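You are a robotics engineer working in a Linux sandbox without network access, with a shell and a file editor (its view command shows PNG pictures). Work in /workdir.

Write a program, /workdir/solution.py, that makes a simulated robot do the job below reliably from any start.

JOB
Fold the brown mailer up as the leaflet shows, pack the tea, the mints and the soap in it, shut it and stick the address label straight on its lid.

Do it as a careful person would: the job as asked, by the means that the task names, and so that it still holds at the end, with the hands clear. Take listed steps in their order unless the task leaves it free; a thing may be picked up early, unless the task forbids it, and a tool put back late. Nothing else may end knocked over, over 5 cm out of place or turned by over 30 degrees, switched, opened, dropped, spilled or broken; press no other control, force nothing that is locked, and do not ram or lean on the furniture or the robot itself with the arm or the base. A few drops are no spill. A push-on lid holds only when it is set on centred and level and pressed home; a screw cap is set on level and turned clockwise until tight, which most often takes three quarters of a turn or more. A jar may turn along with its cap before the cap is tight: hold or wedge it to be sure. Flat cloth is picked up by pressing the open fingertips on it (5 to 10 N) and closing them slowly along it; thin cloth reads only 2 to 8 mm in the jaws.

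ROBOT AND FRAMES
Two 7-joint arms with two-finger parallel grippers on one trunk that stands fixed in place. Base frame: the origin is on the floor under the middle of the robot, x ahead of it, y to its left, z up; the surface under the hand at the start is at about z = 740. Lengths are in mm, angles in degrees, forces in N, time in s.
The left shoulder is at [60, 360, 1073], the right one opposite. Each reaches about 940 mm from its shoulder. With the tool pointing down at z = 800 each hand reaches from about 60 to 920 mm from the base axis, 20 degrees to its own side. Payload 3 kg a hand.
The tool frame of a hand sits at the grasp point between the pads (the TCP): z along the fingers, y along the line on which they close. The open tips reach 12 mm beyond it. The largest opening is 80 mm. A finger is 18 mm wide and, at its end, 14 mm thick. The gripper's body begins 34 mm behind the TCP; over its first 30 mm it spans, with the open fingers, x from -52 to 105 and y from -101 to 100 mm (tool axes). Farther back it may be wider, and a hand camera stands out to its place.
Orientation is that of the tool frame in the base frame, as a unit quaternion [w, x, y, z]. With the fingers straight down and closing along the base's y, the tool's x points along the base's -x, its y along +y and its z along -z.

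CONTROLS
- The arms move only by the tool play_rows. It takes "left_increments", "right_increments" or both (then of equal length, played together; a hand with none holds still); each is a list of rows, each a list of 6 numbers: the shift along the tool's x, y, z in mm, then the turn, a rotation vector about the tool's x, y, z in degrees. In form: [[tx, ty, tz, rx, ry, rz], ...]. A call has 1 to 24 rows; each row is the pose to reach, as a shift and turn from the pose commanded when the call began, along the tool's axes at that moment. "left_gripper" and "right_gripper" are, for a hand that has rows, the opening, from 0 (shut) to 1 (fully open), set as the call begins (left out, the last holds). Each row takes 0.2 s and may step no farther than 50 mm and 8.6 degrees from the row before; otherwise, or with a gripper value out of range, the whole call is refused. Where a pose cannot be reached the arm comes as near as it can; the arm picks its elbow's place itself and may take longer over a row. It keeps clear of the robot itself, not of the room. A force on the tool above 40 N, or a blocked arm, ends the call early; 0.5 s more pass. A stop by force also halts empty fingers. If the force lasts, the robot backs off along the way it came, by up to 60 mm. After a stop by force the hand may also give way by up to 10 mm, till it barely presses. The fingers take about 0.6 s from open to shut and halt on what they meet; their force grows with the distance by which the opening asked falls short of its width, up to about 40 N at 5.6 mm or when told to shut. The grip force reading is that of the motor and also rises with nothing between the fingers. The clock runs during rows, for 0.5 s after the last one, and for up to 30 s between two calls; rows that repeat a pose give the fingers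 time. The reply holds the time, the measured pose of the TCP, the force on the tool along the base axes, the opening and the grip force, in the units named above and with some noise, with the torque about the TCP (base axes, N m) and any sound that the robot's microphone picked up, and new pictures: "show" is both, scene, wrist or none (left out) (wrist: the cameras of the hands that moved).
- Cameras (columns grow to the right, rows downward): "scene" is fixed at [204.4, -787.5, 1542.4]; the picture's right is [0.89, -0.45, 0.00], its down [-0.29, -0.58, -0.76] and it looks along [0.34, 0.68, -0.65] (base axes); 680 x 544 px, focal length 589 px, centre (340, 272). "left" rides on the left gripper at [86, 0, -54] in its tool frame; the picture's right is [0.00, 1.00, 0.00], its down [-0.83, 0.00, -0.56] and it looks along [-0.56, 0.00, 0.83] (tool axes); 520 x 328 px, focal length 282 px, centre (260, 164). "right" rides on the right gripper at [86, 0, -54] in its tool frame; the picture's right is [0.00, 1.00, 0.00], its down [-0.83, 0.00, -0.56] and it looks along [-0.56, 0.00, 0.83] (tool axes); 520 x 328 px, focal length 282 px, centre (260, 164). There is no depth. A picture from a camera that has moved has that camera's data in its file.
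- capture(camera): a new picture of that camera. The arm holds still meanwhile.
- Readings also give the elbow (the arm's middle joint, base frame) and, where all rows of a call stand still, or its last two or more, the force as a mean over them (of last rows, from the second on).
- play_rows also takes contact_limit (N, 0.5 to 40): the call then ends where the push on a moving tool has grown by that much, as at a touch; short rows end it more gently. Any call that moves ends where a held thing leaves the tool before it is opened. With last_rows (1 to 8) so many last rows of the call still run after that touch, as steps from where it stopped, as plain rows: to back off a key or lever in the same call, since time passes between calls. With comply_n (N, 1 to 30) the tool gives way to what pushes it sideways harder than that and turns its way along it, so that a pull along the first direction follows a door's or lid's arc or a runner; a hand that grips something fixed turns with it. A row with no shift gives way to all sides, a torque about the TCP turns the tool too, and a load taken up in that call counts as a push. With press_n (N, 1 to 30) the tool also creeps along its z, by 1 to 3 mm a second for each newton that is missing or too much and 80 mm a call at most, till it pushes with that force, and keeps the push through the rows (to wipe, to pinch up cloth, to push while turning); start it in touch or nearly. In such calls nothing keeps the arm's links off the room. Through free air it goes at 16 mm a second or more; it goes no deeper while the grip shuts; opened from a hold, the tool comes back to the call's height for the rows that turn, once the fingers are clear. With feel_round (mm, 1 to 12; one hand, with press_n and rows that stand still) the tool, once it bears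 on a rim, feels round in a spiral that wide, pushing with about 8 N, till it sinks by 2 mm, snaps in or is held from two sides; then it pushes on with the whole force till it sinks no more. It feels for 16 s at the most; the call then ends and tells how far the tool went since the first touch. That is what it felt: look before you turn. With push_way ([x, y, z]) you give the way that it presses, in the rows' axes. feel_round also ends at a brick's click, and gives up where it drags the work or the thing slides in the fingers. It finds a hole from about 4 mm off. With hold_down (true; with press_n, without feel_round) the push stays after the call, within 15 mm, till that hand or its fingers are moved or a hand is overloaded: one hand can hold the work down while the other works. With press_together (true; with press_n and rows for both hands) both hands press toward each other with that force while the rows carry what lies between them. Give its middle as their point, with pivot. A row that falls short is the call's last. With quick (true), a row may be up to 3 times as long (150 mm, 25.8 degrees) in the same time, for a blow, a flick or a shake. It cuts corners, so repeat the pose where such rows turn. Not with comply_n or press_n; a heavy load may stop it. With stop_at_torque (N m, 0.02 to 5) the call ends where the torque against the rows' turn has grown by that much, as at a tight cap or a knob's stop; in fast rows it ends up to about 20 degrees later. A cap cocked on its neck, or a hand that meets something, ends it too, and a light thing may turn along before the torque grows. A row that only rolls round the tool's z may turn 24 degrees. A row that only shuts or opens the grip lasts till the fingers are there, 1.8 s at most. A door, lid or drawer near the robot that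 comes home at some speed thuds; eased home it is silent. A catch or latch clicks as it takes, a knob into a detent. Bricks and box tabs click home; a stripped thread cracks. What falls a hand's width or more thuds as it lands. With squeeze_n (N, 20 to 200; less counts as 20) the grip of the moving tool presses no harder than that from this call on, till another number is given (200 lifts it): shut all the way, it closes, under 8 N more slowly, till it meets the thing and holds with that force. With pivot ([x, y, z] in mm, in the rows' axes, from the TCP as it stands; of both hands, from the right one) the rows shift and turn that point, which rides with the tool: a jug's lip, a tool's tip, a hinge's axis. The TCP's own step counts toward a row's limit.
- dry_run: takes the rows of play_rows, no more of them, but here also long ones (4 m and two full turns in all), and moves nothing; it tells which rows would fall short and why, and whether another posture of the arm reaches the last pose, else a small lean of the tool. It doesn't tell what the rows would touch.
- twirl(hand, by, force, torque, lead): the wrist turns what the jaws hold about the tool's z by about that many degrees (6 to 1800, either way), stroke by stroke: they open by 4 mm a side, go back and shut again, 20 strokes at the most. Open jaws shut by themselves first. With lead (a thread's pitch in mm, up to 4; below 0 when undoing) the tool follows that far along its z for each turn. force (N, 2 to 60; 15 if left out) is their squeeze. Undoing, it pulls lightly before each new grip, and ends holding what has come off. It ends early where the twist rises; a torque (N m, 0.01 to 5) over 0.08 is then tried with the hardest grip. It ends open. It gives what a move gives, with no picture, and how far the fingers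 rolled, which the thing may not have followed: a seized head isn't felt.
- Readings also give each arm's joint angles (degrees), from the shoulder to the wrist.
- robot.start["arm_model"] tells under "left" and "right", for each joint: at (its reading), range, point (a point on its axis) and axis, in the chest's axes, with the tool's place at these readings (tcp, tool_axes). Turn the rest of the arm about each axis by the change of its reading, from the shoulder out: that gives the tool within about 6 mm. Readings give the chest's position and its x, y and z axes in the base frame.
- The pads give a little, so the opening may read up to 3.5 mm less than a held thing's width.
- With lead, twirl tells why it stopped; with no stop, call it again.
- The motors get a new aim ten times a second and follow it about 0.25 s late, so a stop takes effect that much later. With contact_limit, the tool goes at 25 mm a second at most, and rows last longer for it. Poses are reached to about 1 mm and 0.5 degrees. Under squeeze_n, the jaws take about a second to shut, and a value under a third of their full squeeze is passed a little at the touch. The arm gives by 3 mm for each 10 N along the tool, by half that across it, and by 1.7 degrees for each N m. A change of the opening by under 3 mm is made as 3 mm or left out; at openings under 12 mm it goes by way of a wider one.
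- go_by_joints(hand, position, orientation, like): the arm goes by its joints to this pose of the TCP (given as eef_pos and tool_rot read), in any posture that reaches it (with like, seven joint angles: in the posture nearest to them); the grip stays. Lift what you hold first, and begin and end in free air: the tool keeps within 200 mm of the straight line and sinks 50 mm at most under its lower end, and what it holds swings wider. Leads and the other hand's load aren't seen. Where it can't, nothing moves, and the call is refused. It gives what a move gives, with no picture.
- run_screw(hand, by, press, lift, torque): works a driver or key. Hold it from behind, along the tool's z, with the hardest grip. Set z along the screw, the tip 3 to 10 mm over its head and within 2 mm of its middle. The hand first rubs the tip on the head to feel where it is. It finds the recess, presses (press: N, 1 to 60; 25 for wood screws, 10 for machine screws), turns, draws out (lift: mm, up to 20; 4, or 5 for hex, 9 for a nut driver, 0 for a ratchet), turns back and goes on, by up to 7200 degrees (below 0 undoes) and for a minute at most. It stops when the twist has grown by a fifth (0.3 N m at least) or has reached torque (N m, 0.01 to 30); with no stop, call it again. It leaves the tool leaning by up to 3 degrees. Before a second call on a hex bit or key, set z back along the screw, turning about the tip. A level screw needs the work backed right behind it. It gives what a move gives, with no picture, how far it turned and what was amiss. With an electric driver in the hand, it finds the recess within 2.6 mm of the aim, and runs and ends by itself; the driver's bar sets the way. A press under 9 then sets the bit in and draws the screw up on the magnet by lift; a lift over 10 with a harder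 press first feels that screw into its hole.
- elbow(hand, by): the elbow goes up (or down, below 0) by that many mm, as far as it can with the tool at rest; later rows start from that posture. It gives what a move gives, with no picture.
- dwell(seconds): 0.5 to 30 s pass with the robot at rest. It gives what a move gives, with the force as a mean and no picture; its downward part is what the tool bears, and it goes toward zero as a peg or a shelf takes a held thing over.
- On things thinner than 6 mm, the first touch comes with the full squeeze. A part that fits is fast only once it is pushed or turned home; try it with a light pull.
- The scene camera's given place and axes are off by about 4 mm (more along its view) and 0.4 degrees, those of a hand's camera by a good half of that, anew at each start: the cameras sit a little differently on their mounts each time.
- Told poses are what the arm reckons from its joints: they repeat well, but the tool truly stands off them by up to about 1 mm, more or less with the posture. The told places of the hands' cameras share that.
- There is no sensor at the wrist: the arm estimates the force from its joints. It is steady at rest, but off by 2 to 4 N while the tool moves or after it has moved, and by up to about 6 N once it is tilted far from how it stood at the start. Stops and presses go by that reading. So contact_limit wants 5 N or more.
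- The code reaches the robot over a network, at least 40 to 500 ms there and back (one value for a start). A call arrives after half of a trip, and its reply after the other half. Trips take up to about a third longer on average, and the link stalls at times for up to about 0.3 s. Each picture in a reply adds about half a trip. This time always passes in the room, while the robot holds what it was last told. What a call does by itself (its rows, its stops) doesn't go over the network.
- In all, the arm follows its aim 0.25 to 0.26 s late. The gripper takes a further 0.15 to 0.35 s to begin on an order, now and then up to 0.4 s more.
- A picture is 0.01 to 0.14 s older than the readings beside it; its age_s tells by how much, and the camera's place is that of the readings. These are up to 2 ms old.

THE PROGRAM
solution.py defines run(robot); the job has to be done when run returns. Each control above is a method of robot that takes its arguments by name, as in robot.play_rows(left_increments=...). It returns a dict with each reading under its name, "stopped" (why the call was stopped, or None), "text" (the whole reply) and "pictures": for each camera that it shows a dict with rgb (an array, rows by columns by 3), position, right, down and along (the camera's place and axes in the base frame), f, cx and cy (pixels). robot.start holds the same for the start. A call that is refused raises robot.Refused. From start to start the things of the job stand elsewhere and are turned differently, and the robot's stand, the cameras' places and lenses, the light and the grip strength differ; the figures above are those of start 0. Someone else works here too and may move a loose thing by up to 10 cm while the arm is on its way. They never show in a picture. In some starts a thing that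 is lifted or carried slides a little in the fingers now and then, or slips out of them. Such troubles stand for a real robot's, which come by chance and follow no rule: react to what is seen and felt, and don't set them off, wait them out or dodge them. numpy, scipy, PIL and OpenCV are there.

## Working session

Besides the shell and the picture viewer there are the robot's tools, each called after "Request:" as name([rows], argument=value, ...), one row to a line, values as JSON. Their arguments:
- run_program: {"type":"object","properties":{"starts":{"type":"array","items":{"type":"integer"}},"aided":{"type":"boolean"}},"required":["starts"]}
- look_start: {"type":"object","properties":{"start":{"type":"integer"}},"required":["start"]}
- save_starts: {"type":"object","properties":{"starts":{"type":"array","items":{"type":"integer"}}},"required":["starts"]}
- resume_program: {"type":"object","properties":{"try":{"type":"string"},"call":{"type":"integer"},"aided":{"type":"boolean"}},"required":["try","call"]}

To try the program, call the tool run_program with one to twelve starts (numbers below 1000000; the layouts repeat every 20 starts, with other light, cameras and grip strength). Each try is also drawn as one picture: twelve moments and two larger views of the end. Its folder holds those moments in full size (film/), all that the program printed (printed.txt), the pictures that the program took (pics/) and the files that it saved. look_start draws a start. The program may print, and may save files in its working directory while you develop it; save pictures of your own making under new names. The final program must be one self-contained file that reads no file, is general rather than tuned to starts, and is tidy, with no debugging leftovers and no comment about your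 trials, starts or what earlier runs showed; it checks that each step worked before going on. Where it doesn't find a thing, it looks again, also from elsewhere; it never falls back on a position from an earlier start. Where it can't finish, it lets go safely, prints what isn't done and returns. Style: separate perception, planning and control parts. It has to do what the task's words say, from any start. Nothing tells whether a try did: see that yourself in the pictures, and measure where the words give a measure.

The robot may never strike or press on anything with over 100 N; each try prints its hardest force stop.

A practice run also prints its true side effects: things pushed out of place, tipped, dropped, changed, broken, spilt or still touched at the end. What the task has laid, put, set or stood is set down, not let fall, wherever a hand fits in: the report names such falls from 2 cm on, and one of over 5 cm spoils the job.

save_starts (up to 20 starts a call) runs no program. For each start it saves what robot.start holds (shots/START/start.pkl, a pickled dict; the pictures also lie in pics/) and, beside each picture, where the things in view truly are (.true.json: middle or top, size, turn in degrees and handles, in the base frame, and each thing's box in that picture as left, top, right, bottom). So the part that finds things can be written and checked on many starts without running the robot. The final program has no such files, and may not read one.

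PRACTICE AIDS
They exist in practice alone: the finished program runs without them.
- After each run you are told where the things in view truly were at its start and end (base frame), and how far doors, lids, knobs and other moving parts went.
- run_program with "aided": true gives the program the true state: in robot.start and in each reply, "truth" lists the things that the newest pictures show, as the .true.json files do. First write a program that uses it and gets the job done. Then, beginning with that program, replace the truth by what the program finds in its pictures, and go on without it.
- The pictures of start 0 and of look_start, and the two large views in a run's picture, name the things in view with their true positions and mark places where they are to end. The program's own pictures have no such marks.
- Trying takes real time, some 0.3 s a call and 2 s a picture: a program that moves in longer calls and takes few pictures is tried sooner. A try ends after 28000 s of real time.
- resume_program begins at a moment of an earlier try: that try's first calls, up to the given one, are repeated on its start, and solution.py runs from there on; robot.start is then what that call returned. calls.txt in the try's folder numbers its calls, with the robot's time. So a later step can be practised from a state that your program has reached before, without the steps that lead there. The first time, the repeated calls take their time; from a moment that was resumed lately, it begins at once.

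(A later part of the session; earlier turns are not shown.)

```bash
cd /workdir && cat src/50_moves.py src/65_acts.py
```

```text
# ======================================================================================
# Planning: the hands' paths
#
# They are given in the frame of the thing that is worked on, for the mailer's side at +x and
# its end at +y; a Leg mirrors them to the others.
# ======================================================================================

TIP, FINGER_HALF, FINGER_THICK = 12.2, 8.8, 14.2
DOWN = np.diag([-1.0, 1, -1])
MAILER = Mailer(mailer_parts())
SQUARE = 88.0
SPRUNG_BACK = {'back': 47, 'front': 52}
EAR_SPOT = vec(EAR_HINGE + 46, -HALF_DEPTH - 43, MID)
EAR_PAD = vec(0, 0, 3.6)
SIDE_LEAN, SIDE_OPENING = 66, 45
STRADDLE = 56
LID_TOP = 66.5
LABEL_PLACE = pose((19, 0, 0))
LABEL_LEAN, PICK_LEANS = 55, (27, 35, 45, 55)
# Where the things go in the box: x, the hand's roll, the height of its fingertips.
SLOTS = {'tea': (-49, -12, 17), 'mints': (52, 12, 14), 'soap': (2.5, 0, 26)}
ITEM_LEAN, ITEM_DEPTH, ITEM_HOVER = 12, 13, 110


def facing(direction, lean=0):
    """Fingers down with the camera toward the direction; a lean swings the fingertips that way."""
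    return rot_z(direction + 180) @ rot_y(lean) @ DOWN


def hand_at(point, axes, spot=(0, 0, TIP)):
    """The pose that brings a spot of the hand to the point."""
    return pose(point - axes @ spot, axes)


def pressing(point, direction, lean):
    """The lowest edge of the leaning fingertips on the point."""
    return hand_at(point, facing(direction, lean), (-math.copysign(FINGER_HALF, lean), 0, TIP))


def from_above(hand_pose, height):
    return [raised(hand_pose, height), hand_pose]


def on_its_back(back, front):
    return MAILER.like(angles={**dict.fromkeys(EARS, 90), 'back': back, 'front': front}, lies_on='back').local_frames()


# ---- Ears and wings: the outer pad of the open hand takes the flap over to lie flat, and it springs back to upright.

def at_flap(hinge, y, angle, radius, roll, lift=0):
    c, s = cos_sin(angle)
    point = (hinge + radius * c + MID * s, y, radius * s + MID - MID * c + lift)
    return hand_at(point, rot_y(roll) @ facing(90), (0, 40, TIP))


def at_ear(angle, beyond, roll=2.5, lift=0):
    return at_flap(EAR_HINGE, 92, angle, EAR_LENGTH + beyond, roll, lift)


def at_wing(angle, beyond, roll, lift=0):
    return at_flap(WING_HINGE, 195, angle, WING_LENGTH + beyond, roll, lift)


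def ear_lift(beyond, lift):
    """The pad, pressed against the flat ear's edge, takes it up by friction."""
    return [at_ear(angle, beyond, np.interp(angle, (10, 45), (2.5, 30)), lift)
            for angle in (0, 1, 2, 4, 6, 8, *range(10, 56, 3))]


def flap_over(at, last_roll, last_lift):
    """The finger goes under a flap that stands a little up, takes it over, and lets it come back."""
    over = [at(angle, *from_table([(8, -5, 25, 0), (30, -8, 35, 0), (50, -10, 35, 0), (110, -10, last_roll, 0),
                                   (150, -10 + last_lift, last_roll, 0),
                                   (176, -10 + 1.7 * last_lift, last_roll, last_lift)], angle))
            for angle in (11, 16, 22, *range(30, 159, 8), 164, 168, 170, 172, 173.5, 175)]
    return [at(7.5, 1, 25), at(7.5, -4, 25)] + over + [at(angle, -10, last_roll) for angle in range(164, 69, -12)]


BASE_HOLD = pressing((-52, -3, CARD), -90, -25)
EAR_START = at_ear(0, 6)
EAR_RELEASE = [at_ear(55, 9, 30), at_ear(40, 9, 30), at_ear(25, 9, 28), at_ear(8, 9, 25)]
EAR_OVER = flap_over(at_ear, 3, 0)
WING_START = at_wing(7.5, 12, 25)
WING_LIFT = [at_wing(7.5, -4, 25)] + [at_wing(angle, *from_table([(8, -5, 30, 8), (25, -7, 30, 26), (45, -10, 30, 26)], angle))
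                                      for angle in range(8, 61, 6)]
WING_RELEASE = [at_wing(56, 14, 30, 26), at_wing(35, 14, 30, 20), at_wing(8, 14, 25)]
WING_OVER = flap_over(at_wing, 18, 3)
RIDGE_HOLD = pressing((-40, HALF_DEPTH + 12, 126.3), -90, -20)
RIDGE_TILT = [turned_about(vec(0, 60, 0), rot_x(angle)) @ RIDGE_HOLD for angle in range(10)]


# ---- Front and back wall: a hand on a front ear swings the base up till the mailer lies on its back.

def ear_pinch(back, front, lean, spot=EAR_SPOT):
    return hand_at(moved(on_its_back(back, front)['ear', 1, -1], spot), facing(-90, lean), EAR_PAD)


def swing(folds, least=(0, 0)):
    """The pinching hand by the sum of the two walls' angles, with walls that already stand at the least angles."""
    table = [(0, 0, 0, 24), (25, 25, 0, 22), (50, 50, 0, 4), (80, 75, 5, -9), (96, 80, 16, -12), (140, 85, 55, 30),
             (2 * SQUARE, SQUARE, SQUARE, 65)]
    walls = [np.maximum(from_table(table, fold)[:2], least) for fold in folds]
    return [ear_pinch(back, front, from_table(table, back + front)[2]) for back, front in walls]


def swing_held(least):
    return swing([0, *range(1, 16, 2), *range(18, 51, 4), *range(54, 97, 3)], least)


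def swing_free(least):
    return [raised(hand_pose, -4) for hand_pose in swing(range(100, 177, 4), least)]


def swing_leave(pinch):
    return [backed(pinch, 60), pose((70, 60, 110)) @ pinch]


BACK_HOLD = pressing((-30, 105, CARD), -90, 46)
BACK_LEAVE = [pose(shift) @ BACK_HOLD for shift in ((0, 10, 15), (0, 50, 50), (-60, 80, 100))]
# One fingertip by the front wall's crease and one far out on it, so that the hand's tilt sets the wall's.
ROOF_HOLD = hand_at(moved(on_its_back(SQUARE, SQUARE)['front'], (-25, -HALF_DEPTH - 30, 0)),
                    rot_x(180 - 2 * SQUARE) @ facing(180, -20), (FINGER_HALF, 0, TIP))


# ---- Side walls: the inner finger swings the wall round and rolls its lining in; then the jaws squeeze both.

def at_side(out, along, height, lean):
    return hand_at((SIDE_HINGE + out, HALF_DEPTH + along, height), facing(-90, lean),
                   (0, (SIDE_OPENING + FINGER_THICK) / 2, TIP))


def side_fold(wall=0, bend=0):
    """For a side wall that stands at this angle, with its lining bent from it by that one."""
    def swinging(angle, height=96, lean=0, gap=0):
        (c, s), (c2, s2) = cos_sin(angle), cos_sin(angle + bend)
        off = MID + FINGER_HALF * abs(c2) + FINGER_THICK / 2 * abs(s2) + gap
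        return at_side(65 * c + 51 * c2 + off * s2, 65 * s + 51 * s2 - off * c2 - height * cos_sin(SQUARE)[0], height, lean)

    def rolling(angle):
        c, s = cos_sin(angle)
        radius, off = 52 - angle / 18, MID + FINGER_THICK / 2 * c + 3.7 * s
        return at_side(off * c - (radius + 2) * s, 63 + (5 + off) * s + radius * c, 62, SIDE_LEAN)

    upright = ((84, 96, 10), (86, 96, 30), (88, 96, 50), (89, 90, SIDE_LEAN), (90, 62, SIDE_LEAN))
    return ([swinging(wall, gap=13)] + [swinging(angle) for angle in range(0, 81, 8) if angle >= wall]
            + [swinging(*row) for row in upright] + [rolling(angle) for angle in range(0, 91, 9) if angle >= bend]
            + [at_side(3 - SIDE_OPENING - FINGER_THICK / 2, along, 62, SIDE_LEAN) for along in (66, 60, 54, 48, 42, 39)])


def over_side(opening, twist=0, along=39, height=62):
    """The jaws on both sides of a side wall, the outer pad on it."""
    out = MID + 17 * max(0, cos_sin(twist)[1])
    return hand_at((SIDE_HINGE + out, HALF_DEPTH + along, height), rot_z(twist) @ facing(-90, SIDE_LEAN),
                   (0, -opening / 2, TIP))


def flat_width(twist):
    """What the twisted jaws read once the lining lies flat."""
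    return 9.3 + 0.33 * max(abs(twist) - 4, 0)


def twisted(twist):
    return over_side(flat_width(twist) + 1, twist)


SIDE_SQUEEZE = [(33, over_side(34)), (23, over_side(24, 4))]
TWISTS = (-12, 20)
SIDE_LEAVE = [over_side(24), backed(over_side(24), 45), raised(backed(over_side(24), 55), 70)]
WALL_PINCH = over_side(9.7, along=48, height=95)
BACK_CREASE = vec(0, HALF_DEPTH, MID)
UPRIGHT_SHIFT = 110
UPRIGHTING = [raised(WALL_PINCH, 15)] + [
    pose((0, UPRIGHT_SHIFT * angle / 90, lift)) @ turned_about(BACK_CREASE, rot_x(angle)) @ WALL_PINCH
    for angle, lift in [(angle, 25) for angle in range(10, 91, 10)] + [(90, 6)]]
UPRIGHT_PINCH = turned_about(BACK_CREASE, rot_x(90)) @ WALL_PINCH


# ---- Sliding the mailer: (hand's pose, opening) for the ways to hold it; with no opening the hand presses on it.

def holds(mailer):
    frames = mailer.local_frames()
    locked = [side for side in SIDES if mailer.locked(side)]
    if mailer.shut:
        return [(pressing((0, 0, LID_TOP), direction, -25), None) for direction in (0, 90, 180, 270)]
    if locked and mailer.lies_on == 'base':
        return [(hand_at((side * 100, -38, 50), facing(-90, -20)), 36) for side in locked]
    if locked:
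        return [(hand_at((side * 96, 95, 105), facing(direction)), 80) for side in locked for direction in (0, 180)]
    pinches = [(hand_at(moved(frames[ear], EAR_SPOT * (ear[1], -ear[2], 1)), facing(direction), EAR_PAD), 50)
               for ear in EARS if mailer.stands(ear) and frames[ear][1, 1] > 0.98 for direction in (90, -90)]
    return pinches or [(pressing((0, 90, CARD), direction, -25), None) for direction in (0, 90, 180, 270)]


# ---- Packing.

def item_grasp(name):
    return hand_at((0, 0, ITEM_SIZES[name][2] - ITEM_DEPTH), facing(180, -ITEM_LEAN))


def item_way_in(name):
    x, roll, height = SLOTS[name]
    release = hand_at((x, -8, height), rot_y(-roll) @ facing(-90, -ITEM_LEAN))
    return [pose((0, -50, 170)) @ release, backed(release, 70), backed(release, 10), release]


# ---- Shutting: a pinch on the tuck bends it and the lid; then the open hand straddles both and leads the tuck in.

def on_tuck(lid, tuck, radius, off=0):
    """A point of the tuck, with the lid bent forward from upright and the tuck from the lid."""
    (c, s), (c2, s2) = cos_sin(lid), cos_sin(lid + tuck)
    return vec(0, HALF_DEPTH - LID_LENGTH * s - radius * s2 + off * c2, MID + WALL_HEIGHT + LID_LENGTH * c + radius * c2 + off * s2)


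def on_lid(lid, radius, off):
    c, s = cos_sin(lid)
    return vec(0, HALF_DEPTH - radius * s + off * c, MID + WALL_HEIGHT + radius * c + off * s)


def tuck_pinch(lid, tuck, sink):
    return pose(on_tuck(lid, tuck, 50) - (0, 0, sink), rot_x(lid + tuck) @ facing(0))


def straddling(lid, tuck):
    """The front pad on the tuck, the rear finger just over the lid."""
    point = on_tuck(lid, tuck, 41, MID)
    under = 4 - (point - on_lid(lid, 0, 0)) @ vec(0, *cos_sin(lid))
    tilt = max(lid - 90 + math.degrees(math.asin(min(under / STRADDLE, 1))), 0)
    return hand_at(point, rot_x(tilt) @ facing(0), (0, STRADDLE / 2, TIP))


def lid_press(lid, radius, tilt, sink):
    return hand_at(on_lid(lid, radius, MID - sink), rot_x(tilt) @ facing(0), (0, -STRADDLE / 2, TIP))


BACKSTOP = hand_at((0, 63, 60), facing(-90, 72), (FINGER_HALF, 0, TIP))
BACKSTOP_WAY = [pose((0, 40, 120)) @ BACKSTOP, pose((0, 15, 0)) @ BACKSTOP, BACKSTOP]
TUCK_BEND = ([tuck_pinch(min(6, tuck / 5), tuck, min(3, tuck / 3)) for tuck in range(0, 93, 4)]
             + [tuck_pinch(lid, np.interp(lid, (6, 16, 50), (88, 72, 38)), 3) for lid in range(6, 51, 2)]
             + [tuck_pinch(lid, *from_table([(22, 46, 0), (46, 42, 3)], lid)) for lid in range(46, 21, -4)])
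TUCK_IN = [straddling(*row) for row in ((22, 43), (26, 55), (31, 67), (37, 79), (43, 90), (50, 100), (56, 108),
                                        (60, 112), (63, 112), (66, 111))]
LID_DOWN = [lid_press(*row) for row in ((67, 70, 26, 2), (69, 73, 16, 3), (71, 76, 0, 4), (75, 78, -5, 5),
                                        (80, 79, -5, 5), (85, 80, -5, 5), (90, 80, -5, 5))]


# ---- The label: it hangs from its near end, is laid far end first, and is pressed on along its length.

def label_hold(x, y, height, lean=LABEL_LEAN):
    return hand_at((x, y, height), rot_x(lean) @ facing(180))


def label_pick(lean):
    """In the feeder's frame, as the next."""
    return [label_hold(0, y - LABEL_AHEAD, height, lean) for y, height in ((-35, 150), (-54, 110), (-54, 80), (-29, 80))]


def label_peel(lean):
    return [label_hold(0, y - LABEL_AHEAD, height, lean) for y, height in ((-26, 90), (-20, 105), (-10, 125), (-10, 200))]


def label_laying():
    """From the spot under the middle of the label's place, as the rest."""
    return [label_hold(0, -14, 220), label_hold(0, -14, 125)] + [
        label_hold(0, LABEL_SIZE[1] / 2 - math.sqrt((73.2 + over / 30) ** 2 - over ** 2), LID_TOP + over)
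        for over in (49, 44, 38, 32, 26, 20)]


def label_press(y):
    return pressing((0, y, LID_TOP), 90, -20)


LABEL_PRESS_WAY = [pose((0, 40, 140)) @ label_press(20), label_press(20)]
ON_BACK_SPOTS = [(-90, HALF_DEPTH), (90, HALF_DEPTH), (0, 150)]
UPRIGHT_SPOTS = [(x, y) for x in (-100, 100) for y in (-90, 60)]
C_SHAPE = MAILER.like(angles={**dict.fromkeys(EARS, 90), 'back': SQUARE, 'front': SQUARE}, lies_on='back')


def ear_acts(*ears):
    work = from_above(EAR_START, 170) + ear_lift(-3, 0) + EAR_RELEASE + EAR_OVER + [raised(EAR_OVER[-1], 100)]
    return [Act(ear, [Leg(from_above(BASE_HOLD, 170), *ear[1:]), Leg(work, *ear[1:])],
                [(ear[1] * 170, ear[2] * 92), (ear[1] * -52, 0)]) for ear in ears]


def side_leg(mailer, side):
    fold = side_fold(*mailer.side_shape(side))
    return Leg([raised(fold[0], 90)] + fold + [twisted(twist) for twist in TWISTS] + SIDE_LEAVE, side)


def side_sweep(side):
    return np.array([(side * (SIDE_HINGE + radius * c), HALF_DEPTH + radius * s, CARD)
                     for radius in (50, 95, 140) for c, s in map(cos_sin, range(-10, 91, 10))])


def swing_acts(mailer):
    """Each with the first side's fold; the hands can't get at the ear beside a side wall that stands up."""
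    held, free = swing_held(mailer.wall_angles), swing_free(mailer.wall_angles)
    lowest = min(mailer.side_shape(side)[0] for side in SIDES)
    return [Act(side, [Leg(from_above(BACK_HOLD, 110), side, leave=BACK_LEAVE),
                       Leg([raised(held[0], 150)] + held + free, side, leave=swing_leave(free[-1]), shared=0.55),
                       Leg(from_above(ROOF_HOLD, 90), side, turns=EITHER), side_leg(mailer, side)],
                ON_BACK_SPOTS, sweep=side_sweep(side)) for side in SIDES if mailer.side_shape(side)[0] < lowest + 20]


def side_acts(mailer, *sides):
    return [Act(side, [Leg(from_above(RIDGE_HOLD, 90), side, turns=EITHER), side_leg(mailer, side)],
                ON_BACK_SPOTS, sweep=side_sweep(side)) for side in sides]


def wing_acts(*sides):
    work = from_above(WING_START, 170) + WING_LIFT + WING_RELEASE + WING_OVER + [raised(WING_OVER[-1], 130)]
    return [Act(side, [Leg(from_above(RIDGE_HOLD, 90), side, turns=EITHER, leave=RIDGE_TILT[-1:]), Leg(work, side)],
                ON_BACK_SPOTS + [(0, 195)]) for side in sides]


def upright_acts():
    way = from_above(backed(WALL_PINCH, 45), 110) + [WALL_PINCH] + UPRIGHTING + [backed(UPRIGHTING[-1], 70)]
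    return [Act(side, [Leg(way, side)], [(x, UPRIGHT_SHIFT + y) for x in (-100, 100) for y in (-55, 55)]) for side in SIDES]


def slide_acts(mailer, route, hands):
    moves = np.linalg.inv(mailer.frame) @ np.array([frame_of(place) for place in route])
    sweep = moved(moves, mailer.outline_points(25)).reshape(-1, 3)
    return [Act((list(moves @ hold), opening), [Leg([backed(hold, 110), *moves @ hold, backed(moves[-1] @ hold, 110)], grip=hold)],
                hands=hands, sweep=sweep) for hold, opening in holds(mailer)]


def plan_slide(mailer, goal, room, hands):
    """A plan that slides the mailer as far toward the goal as one hold allows, or None."""
    route = Floor(mailer, room).route(goal)
    for count in sorted({math.ceil(share * len(route)) for share in (1, 0.8, 0.6, 0.45, 0.3, 0.2)} - {1}, reverse=True):
        plan = best_plan(slide_acts(mailer, route[:count], hands), mailer, mailer.frame, room)
        if plan:
            return plan
    return None


def grasp_acts(name, hands):
    return [Act(name, [Leg(from_above(item_grasp(name), ITEM_HOVER), way, way)], hands=hands) for way in SIDES]


def hands_in_reach(name, room):
    return [hand for hand in HANDS if best_plan(grasp_acts(name, (hand,)), None, room.items[name].frame, room)]


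def release_acts(name, hands):
    return [Act(name, [Leg(item_way_in(name))], UPRIGHT_SPOTS, hands)]


def shut_acts():
    work = [raised(TUCK_BEND[0], 60)] + TUCK_BEND + [backed(TUCK_BEND[-1], 45), backed(TUCK_IN[0], 70)] + TUCK_IN + LID_DOWN
    return [Act('lid', [Leg(BACKSTOP_WAY), Leg(work + [raised(LID_DOWN[-1], 70)], turns=EITHER)], UPRIGHT_SPOTS)]


def label_picks(room):
    """A plan for each hand and each way round in which it can take the label."""
    plans = [best_plan([Act(lean, [Leg(label_pick(lean) + label_peel(lean), turns=(flip,), at_feeder=True)], hands=(hand,))],
                       None, room.feeder.frame, room) for hand in HANDS for flip in EITHER for lean in PICK_LEANS]
    plans = list(filter(None, plans))
    enough = min(max([plan.merit for plan in plans], default=0) - 2, GOOD)
    return list({(plan.posts[0].hand, plan.posts[0].after[0, 0]): plan for plan in plans if plan.merit > enough}.values())


def label_acts(picks):
    return [Act(pick, [Leg(label_laying(), way, way, (pick.posts[0].after,), origin=LABEL_PLACE),
                       Leg(LABEL_PRESS_WAY, way, way, origin=LABEL_PLACE)],
                UPRIGHT_SPOTS, (pick.posts[0].hand,)) for pick in picks for way in SIDES]
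```

```bash
cd /workdir && cat src/80_job.py
```

```text
# ======================================================================================
# The job
# ======================================================================================

TRIES = 5


def fold_ear(bench):
    """Bends one ear up for good."""
    mailer = bench.mailer
    flat = [ear for ear in EARS if not mailer.stands(ear)]
    ear, holder, worker = bench.prepare((ear_acts(*flat), mailer), *[(ear_acts(ear), mailer) for ear in flat],
                                        (swing_acts(mailer), C_SHAPE), merit=GOOD if len(flat) < len(EARS) else BEARABLE)
    bench.expect(ear)
    holder.touch(BASE_HOLD)
    holder.press(25)
    worker.arrive()
    for _ in range(5):
        if bench.mailer.angle(ear) > 14:
            worker.follow(from_above(EAR_RELEASE[-1], 40), 80)
            break
        worker.follow([raised(EAR_START, 20), raised(EAR_START, 4)], 80, step=30)
        worker.follow([raised(EAR_START, -2)], step=1.5)
        lift = worker.give[2] - 2.3
        worker.follow([at_ear(0, 6, lift=lift), at_ear(0, -2, lift=lift)], step=1.5)
        beyond = np.clip(worker.give[0] - 5.5, -8, 2)
        worker.follow([at_ear(0, beyond, lift=lift)], step=1.5)
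        worker.follow(ear_lift(beyond, lift + 0.5))
        worker.follow(EAR_RELEASE)
        if best_angle(bench.mailer, bench.views(worker.name), ear) > 14:
            break
    else:
        raise Setback('the ear keeps slipping off the pad')
    worker.follow(EAR_OVER + [raised(EAR_OVER[-1], 100)])
    holder.rise(170)
    bench.mailer = bench.mailer.like(angles={ear: 90})
    bench.look()


def raise_walls(bench):
    """Swings the back and front wall up, so that the mailer lies on its back, and locks the first side."""
    mailer = bench.mailer
    held, free = swing_held(mailer.wall_angles), swing_free(mailer.wall_angles)
    side, holder, swinger, roofer, worker = bench.prepare(
        (swing_acts(mailer), C_SHAPE), *[(side_acts(mailer, side), C_SHAPE) for side in SIDES])
    holder.touch(BACK_HOLD, 56)
    holder.press(22)
    bench.mailer = bench.mailer.like(lies_on='back')
    bench.expect('back', 'front', shapes=[bench.mailer, bench.mailer.like(angles=SPRUNG_BACK)])
    swinger.arrive()
    swinger.follow(from_above(held[0], 40), 50, step=20)
    swinger.grip(0)
    if swinger.opening > 6:
        raise Setback('the ear is not in the jaws')
    swinger.follow(held)
    bench.mailer = bench.mailer.like(angles={'back': 80, 'front': 16})
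    holder.follow(BACK_LEAVE, step=15)
    bench.park(holder.name)
    swinger.follow(free)
    bench.mailer = bench.mailer.like(angles={'back': 85, 'front': 83})
    square_by_ear(bench, swinger)
    roofer.touch(ROOF_HOLD, 30, looking=False)
    swinger.grip(24)
    roofer.press(24)
    swinger.follow(swing_leave(swinger.aim), step=30)
    worker.arrive()
    square_by_roof(bench, roofer, side)
    lock_side(bench, side, roofer, worker)


def square_by_ear(bench, swinger):
    """Measures the walls that hang on the pinched ear, and brings them about square."""
    fit = fit_edges(bench.mailer, bench.views(), 'card', ['back', 'front'])
    back, front = fit.thing.wall_angles
    if not trusted(fit) or min(back, front) < 65:
        raise Setback('the walls have not come up')
    shift = ear_pinch(SQUARE, SQUARE, 0)[:3, 3] - ear_pinch(back, max(front, 78), 0)[:3, 3]
    bench.mailer = fit.thing.like(angles=dict.fromkeys(('back', 'front'), SQUARE))
    swinger.feel([pose(shift) @ swinger.aim], 2, 18)


def square_by_roof(bench, roofer, side):
    """A side wall jams on the table if the base leans back, and its lining on the ears if the base leans forward."""
    for _ in range(4):
        fit = fit_edges(bench.mailer, bench.views(), 'card', ['back', ('wall', side)])
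        if not trusted(fit):
            raise Setback('the walls are not to be made out')
        short = SQUARE - fit.thing.angle('back')
        bench.mailer = bench.mailer.like(fit.thing.place)
        if abs(short) < 0.8:
            return
        roofer.press(24, [pose((0, 2 * HALF_DEPTH * math.radians(short), 0)) @ roofer.aim] * 4)


def lock_side(bench, side, holder, worker):
    """Folds a side wall round the ears, rolls its lining in and squeezes it till its tabs click."""
    fold = side_fold(*bench.mailer.side_shape(side))
    bench.expect(*side_locked(side))
    worker.follow(from_above(fold[0], 30), SIDE_OPENING)
    worker.follow(fold, step=20)
    for opening, hand_pose in SIDE_SQUEEZE:
        worker.follow([hand_pose], step=3, turn=3)
        worker.grip(opening)
    if any(click_tabs(bench, worker) for _ in range(4)):
        bench.settle(bench.mailer.like(angles={**side_locked(side), 'back': 90, 'front': 90}))
    worker.follow(SIDE_LEAVE[:1], 24, step=4, turn=4)
    worker.follow(SIDE_LEAVE[1:], step=20)
    holder.rise(90)
    bench.look()


def click_tabs(bench, worker):
    """Twisted one way, the jaws lift the lining's tabs over the base till it lies flat; the other way, they push them home."""
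    clicks = bench.arms.clicks
    worker.follow([over_side(18, 6)], 19, step=3, turn=3)
    worker.grip(0)
    for twist in range(3, TWISTS[0] - 1, -3):
        worker.follow([twisted(twist)] * 2, step=3, turn=2)
        if worker.opening < flat_width(twist) + 1:
            break
    for twist in range(twist + 4, TWISTS[1] + 1, 3):
        worker.follow([twisted(twist)], step=3, turn=2)
        if bench.arms.clicks > clicks:
            return True
    return False


def lock_second_side(bench):
    mailer = bench.mailer
    loose = [side for side in SIDES if not mailer.locked(side)]
    side, holder, worker = bench.prepare((side_acts(mailer, *loose), mailer), *[(wing_acts(side), mailer) for side in SIDES])
    holder.touch(RIDGE_HOLD)
    holder.press(22)
    worker.arrive()
    lock_side(bench, side, holder, worker)


def fold_wing(bench):
    """Tips the box so that a finger gets under a wing of the lid, and bends the wing up for good."""
    mailer = bench.mailer
    flat = [side for side in SIDES if not mailer.stands(('wing', side))]
    side, holder, worker = bench.prepare((wing_acts(*flat), mailer), *[(wing_acts(side), mailer) for side in flat],
                                         (upright_acts(), mailer))
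    bench.expect(('wing', side))
    holder.touch(RIDGE_HOLD)
    holder.press(22)
    worker.arrive()
    if bench.mailer.angle(('wing', side)) < 14:
        holder.press(20, RIDGE_TILT)
        worker.follow(from_above(WING_START, 20), 80)
        worker.follow(WING_LIFT, step=8)
        worker.follow(WING_RELEASE, step=20)
        holder.press(24, RIDGE_TILT[::-1])
    worker.follow([raised(WING_START, 20), WING_START], 80)
    worker.follow(WING_OVER, step=12)
    worker.rise(130)
    holder.rise(90)
    bench.mailer = bench.mailer.like(angles={('wing', side): 90})
    bench.look()


def set_upright(bench):
    mailer = bench.mailer
    _, hand = bench.prepare((upright_acts(), mailer))
    hand.frame = bench.mailer.frame
    hand.pinch(WALL_PINCH, 36)
    if not 4 < hand.opening < 15:
        raise Setback('the side wall is not in the jaws')
    bench.expect(shapes=[bench.mailer])
    bench.mailer = bench.mailer.like(place_of(hand.frame @ pose((0, UPRIGHT_SHIFT, 0))), lies_on='base')
    hand.follow(UPRIGHTING, step=30, carrying=True)
    hand.follow([raised(UPRIGHTING[-1], -8)], step=2)
    hand.grip(36)
    hand.follow([backed(hand.aim, 70)], step=30)
    bench.look()


def closing_stages(bench):
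    shut = bench.mailer.like(angles={'lid': 90, 'tuck': 90})
    picks = [bench.load.what] if bench.label_taken else label_picks(bench.room)
    return (shut_acts(), bench.mailer), (label_acts(picks), shut)


def pack_item(bench):
    """Lays one item in the box. Sliding would shift them, so the empty box is first put where it can also be shut."""
    room = bench.room
    if not bench.load:
        packing = [(release_acts(name, hands_in_reach(name, room)), bench.mailer) for name in room.items]
        if len(packing) == len(ITEM_SIZES):
            shutting, labelling = closing_stages(bench)
            bench.prepare(shutting, *packing, labelling, needed=2 + len(packing))
        name, hand = bench.prepare(*packing, merit=BEARABLE)
        bench.pick(name, (hand.name,))
    name, hand = bench.prepare((release_acts(bench.load.what, (bench.load.hand.name,)), bench.mailer), merit=BEARABLE)
    way = item_way_in(name)
    hand.arrive()
    hand.follow(way[1:2], step=25, carrying=True)
    bench.confirm(OTHER[hand.name])
    bench.put(hand, way[1:])
    hand.follow(way[:1], step=30)
    if lies_inside(name, bench.mailer, bench.views(hand.name)):
        del room.items[name]
    bench.look()


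def shut_lid(bench):
    """Bends the tuck and the lid forward, leads the tuck in behind the front wall and presses the lid home."""
    _, backstop, worker = bench.prepare(*closing_stages(bench), merit=BEARABLE)
    backstop.arrive()
    backstop.follow(BACKSTOP_WAY[:2], 80, step=30)
    bench.confirm(worker.name)
    bench.expect('lid', 'tuck')
    backstop.follow([BACKSTOP], step=4)
    worker.arrive()
    if bench.mailer.angle('tuck') < 25:
        worker.follow(from_above(TUCK_BEND[0], 40), 40, step=15)
        worker.grip(0)
        worker.follow(TUCK_BEND)
        worker.grip(40)
        worker.follow([backed(TUCK_BEND[-1], 45)])
    worker.follow([backed(TUCK_IN[0], 70), backed(TUCK_IN[0], 25)], STRADDLE)
    worker.follow(TUCK_IN + LID_DOWN, step=5, turn=3)
    worker.follow([raised(LID_DOWN[-1], 70)], step=10)
    bench.mailer = bench.mailer.like(angles={'lid': 90, 'tuck': 90})
    backstop.follow(BACKSTOP_WAY[1::-1], step=30)
    bench.look()


def take_label(bench):
    """Peels the label off its feeder by its free end."""
    pick, *_ = bench.prepare(closing_stages(bench)[1], merit=BEARABLE + 2)
    room, lean = bench.room, pick.act.subject
    hand = Hand(bench, pick.posts[0], room.feeder.frame)
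    hand.arrive()
    hand.follow(label_pick(lean)[1:2], 30, step=25)
    seen = refound(room.feeder, bench.views(), 'white', room)
    if seen and distance_between(seen.place, room.feeder.place) > 8:
        raise Setback('the label has moved')
    hand.frame = (seen or room.feeder).frame
    hand.follow(label_pick(lean)[2:], step=8)
    hand.grip(0)
    hand.follow(label_peel(lean), step=6)
    bench.load, bench.label_taken = Load(pick, hand, 70, label_pick(lean)[3:] + label_peel(lean)), True
    bench.park()
    if label_shows(room.feeder, bench.views()):
        bench.load, bench.label_taken = None, False
        raise Setback('the label has stayed on its feeder')


def stick_label(bench):
    """Lays the label on the lid and presses it on from end to end."""
    if not bench.load:
        raise Setback('the label is lost')
    _, layer, presser = bench.prepare(closing_stages(bench)[1], merit=BEARABLE)
    laying = label_laying()
    layer.arrive()
    layer.follow([raised(laying[1], 15)], step=25)
    bench.confirm(presser.name)
    layer.follow(laying[1:], step=4)
    presser.touch(label_press(20), 25, looking=False)
    presser.press(10)
    bench.load = None
    layer.grip(12)
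    layer.follow([pose((0, -25, 0)) @ laying[-1]], step=3)
    layer.follow([pose((0, -60, 150)) @ laying[-1]])
    bench.park(layer.name)
    for y in (0, -18, -36, 36):
        presser.rise(12)
        presser.follow([raised(label_press(y), 8), label_press(y)], step=10)
        presser.press(10, hold=False)
    presser.rise(140)
    views = bench.look()
    bench.label_stuck = label_shows(new_label(LID_TOP).like(place_of(bench.mailer.frame @ LABEL_PLACE)), views)


def steps_left(bench):
    """What is not yet done, in order, as (words, step)."""
    mailer, items = bench.mailer, bench.room.items
    ears = sum(not mailer.stands(ear) for ear in EARS)
    sides = sum(not mailer.locked(side) for side in SIDES)
    wings = sum(not mailer.stands(('wing', side)) for side in SIDES)
    steps = [('find the things', Bench.survey, mailer.place is None),
             (f'fold {ears} of the ears', fold_ear, ears),
             ('raise the walls', raise_walls, sides == 2),
             ('lock the second side wall', lock_second_side, sides),
             (f'fold {wings} of the wings', fold_wing, wings),
             ('set the box upright', set_upright, not mailer.boxed),
             ('pack the ' + ', '.join(items or ITEM_SIZES), pack_item, items or mailer.place is None),
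             ('shut the lid', shut_lid, not mailer.shut),
             ('take the label', take_label, not bench.label_taken),
             ('stick the label on', stick_label, not bench.label_stuck)]
    return [(words, step) for words, step, due in steps if due]


def do_job(bench):
    tries = Counter()
    while steps_left(bench):
        words, step = steps_left(bench)[0]
        tries[words] += 1
        if tries[words] > TRIES:
            break
        try:
            step(bench)
        except Setback as setback:
            print(f'{words}: {setback}')
            bench.stand_back()
            with contextlib.suppress(Setback):
                if bench.mailer.place is not None:
                    bench.look()
    with contextlib.suppress(Setback):
        if bench.check_load():
            bench.put_back()
    bench.stand_back()
    for words, _ in steps_left(bench):
        print('not done:', words)


def run(robot):
    do_job(Bench(robot))
```

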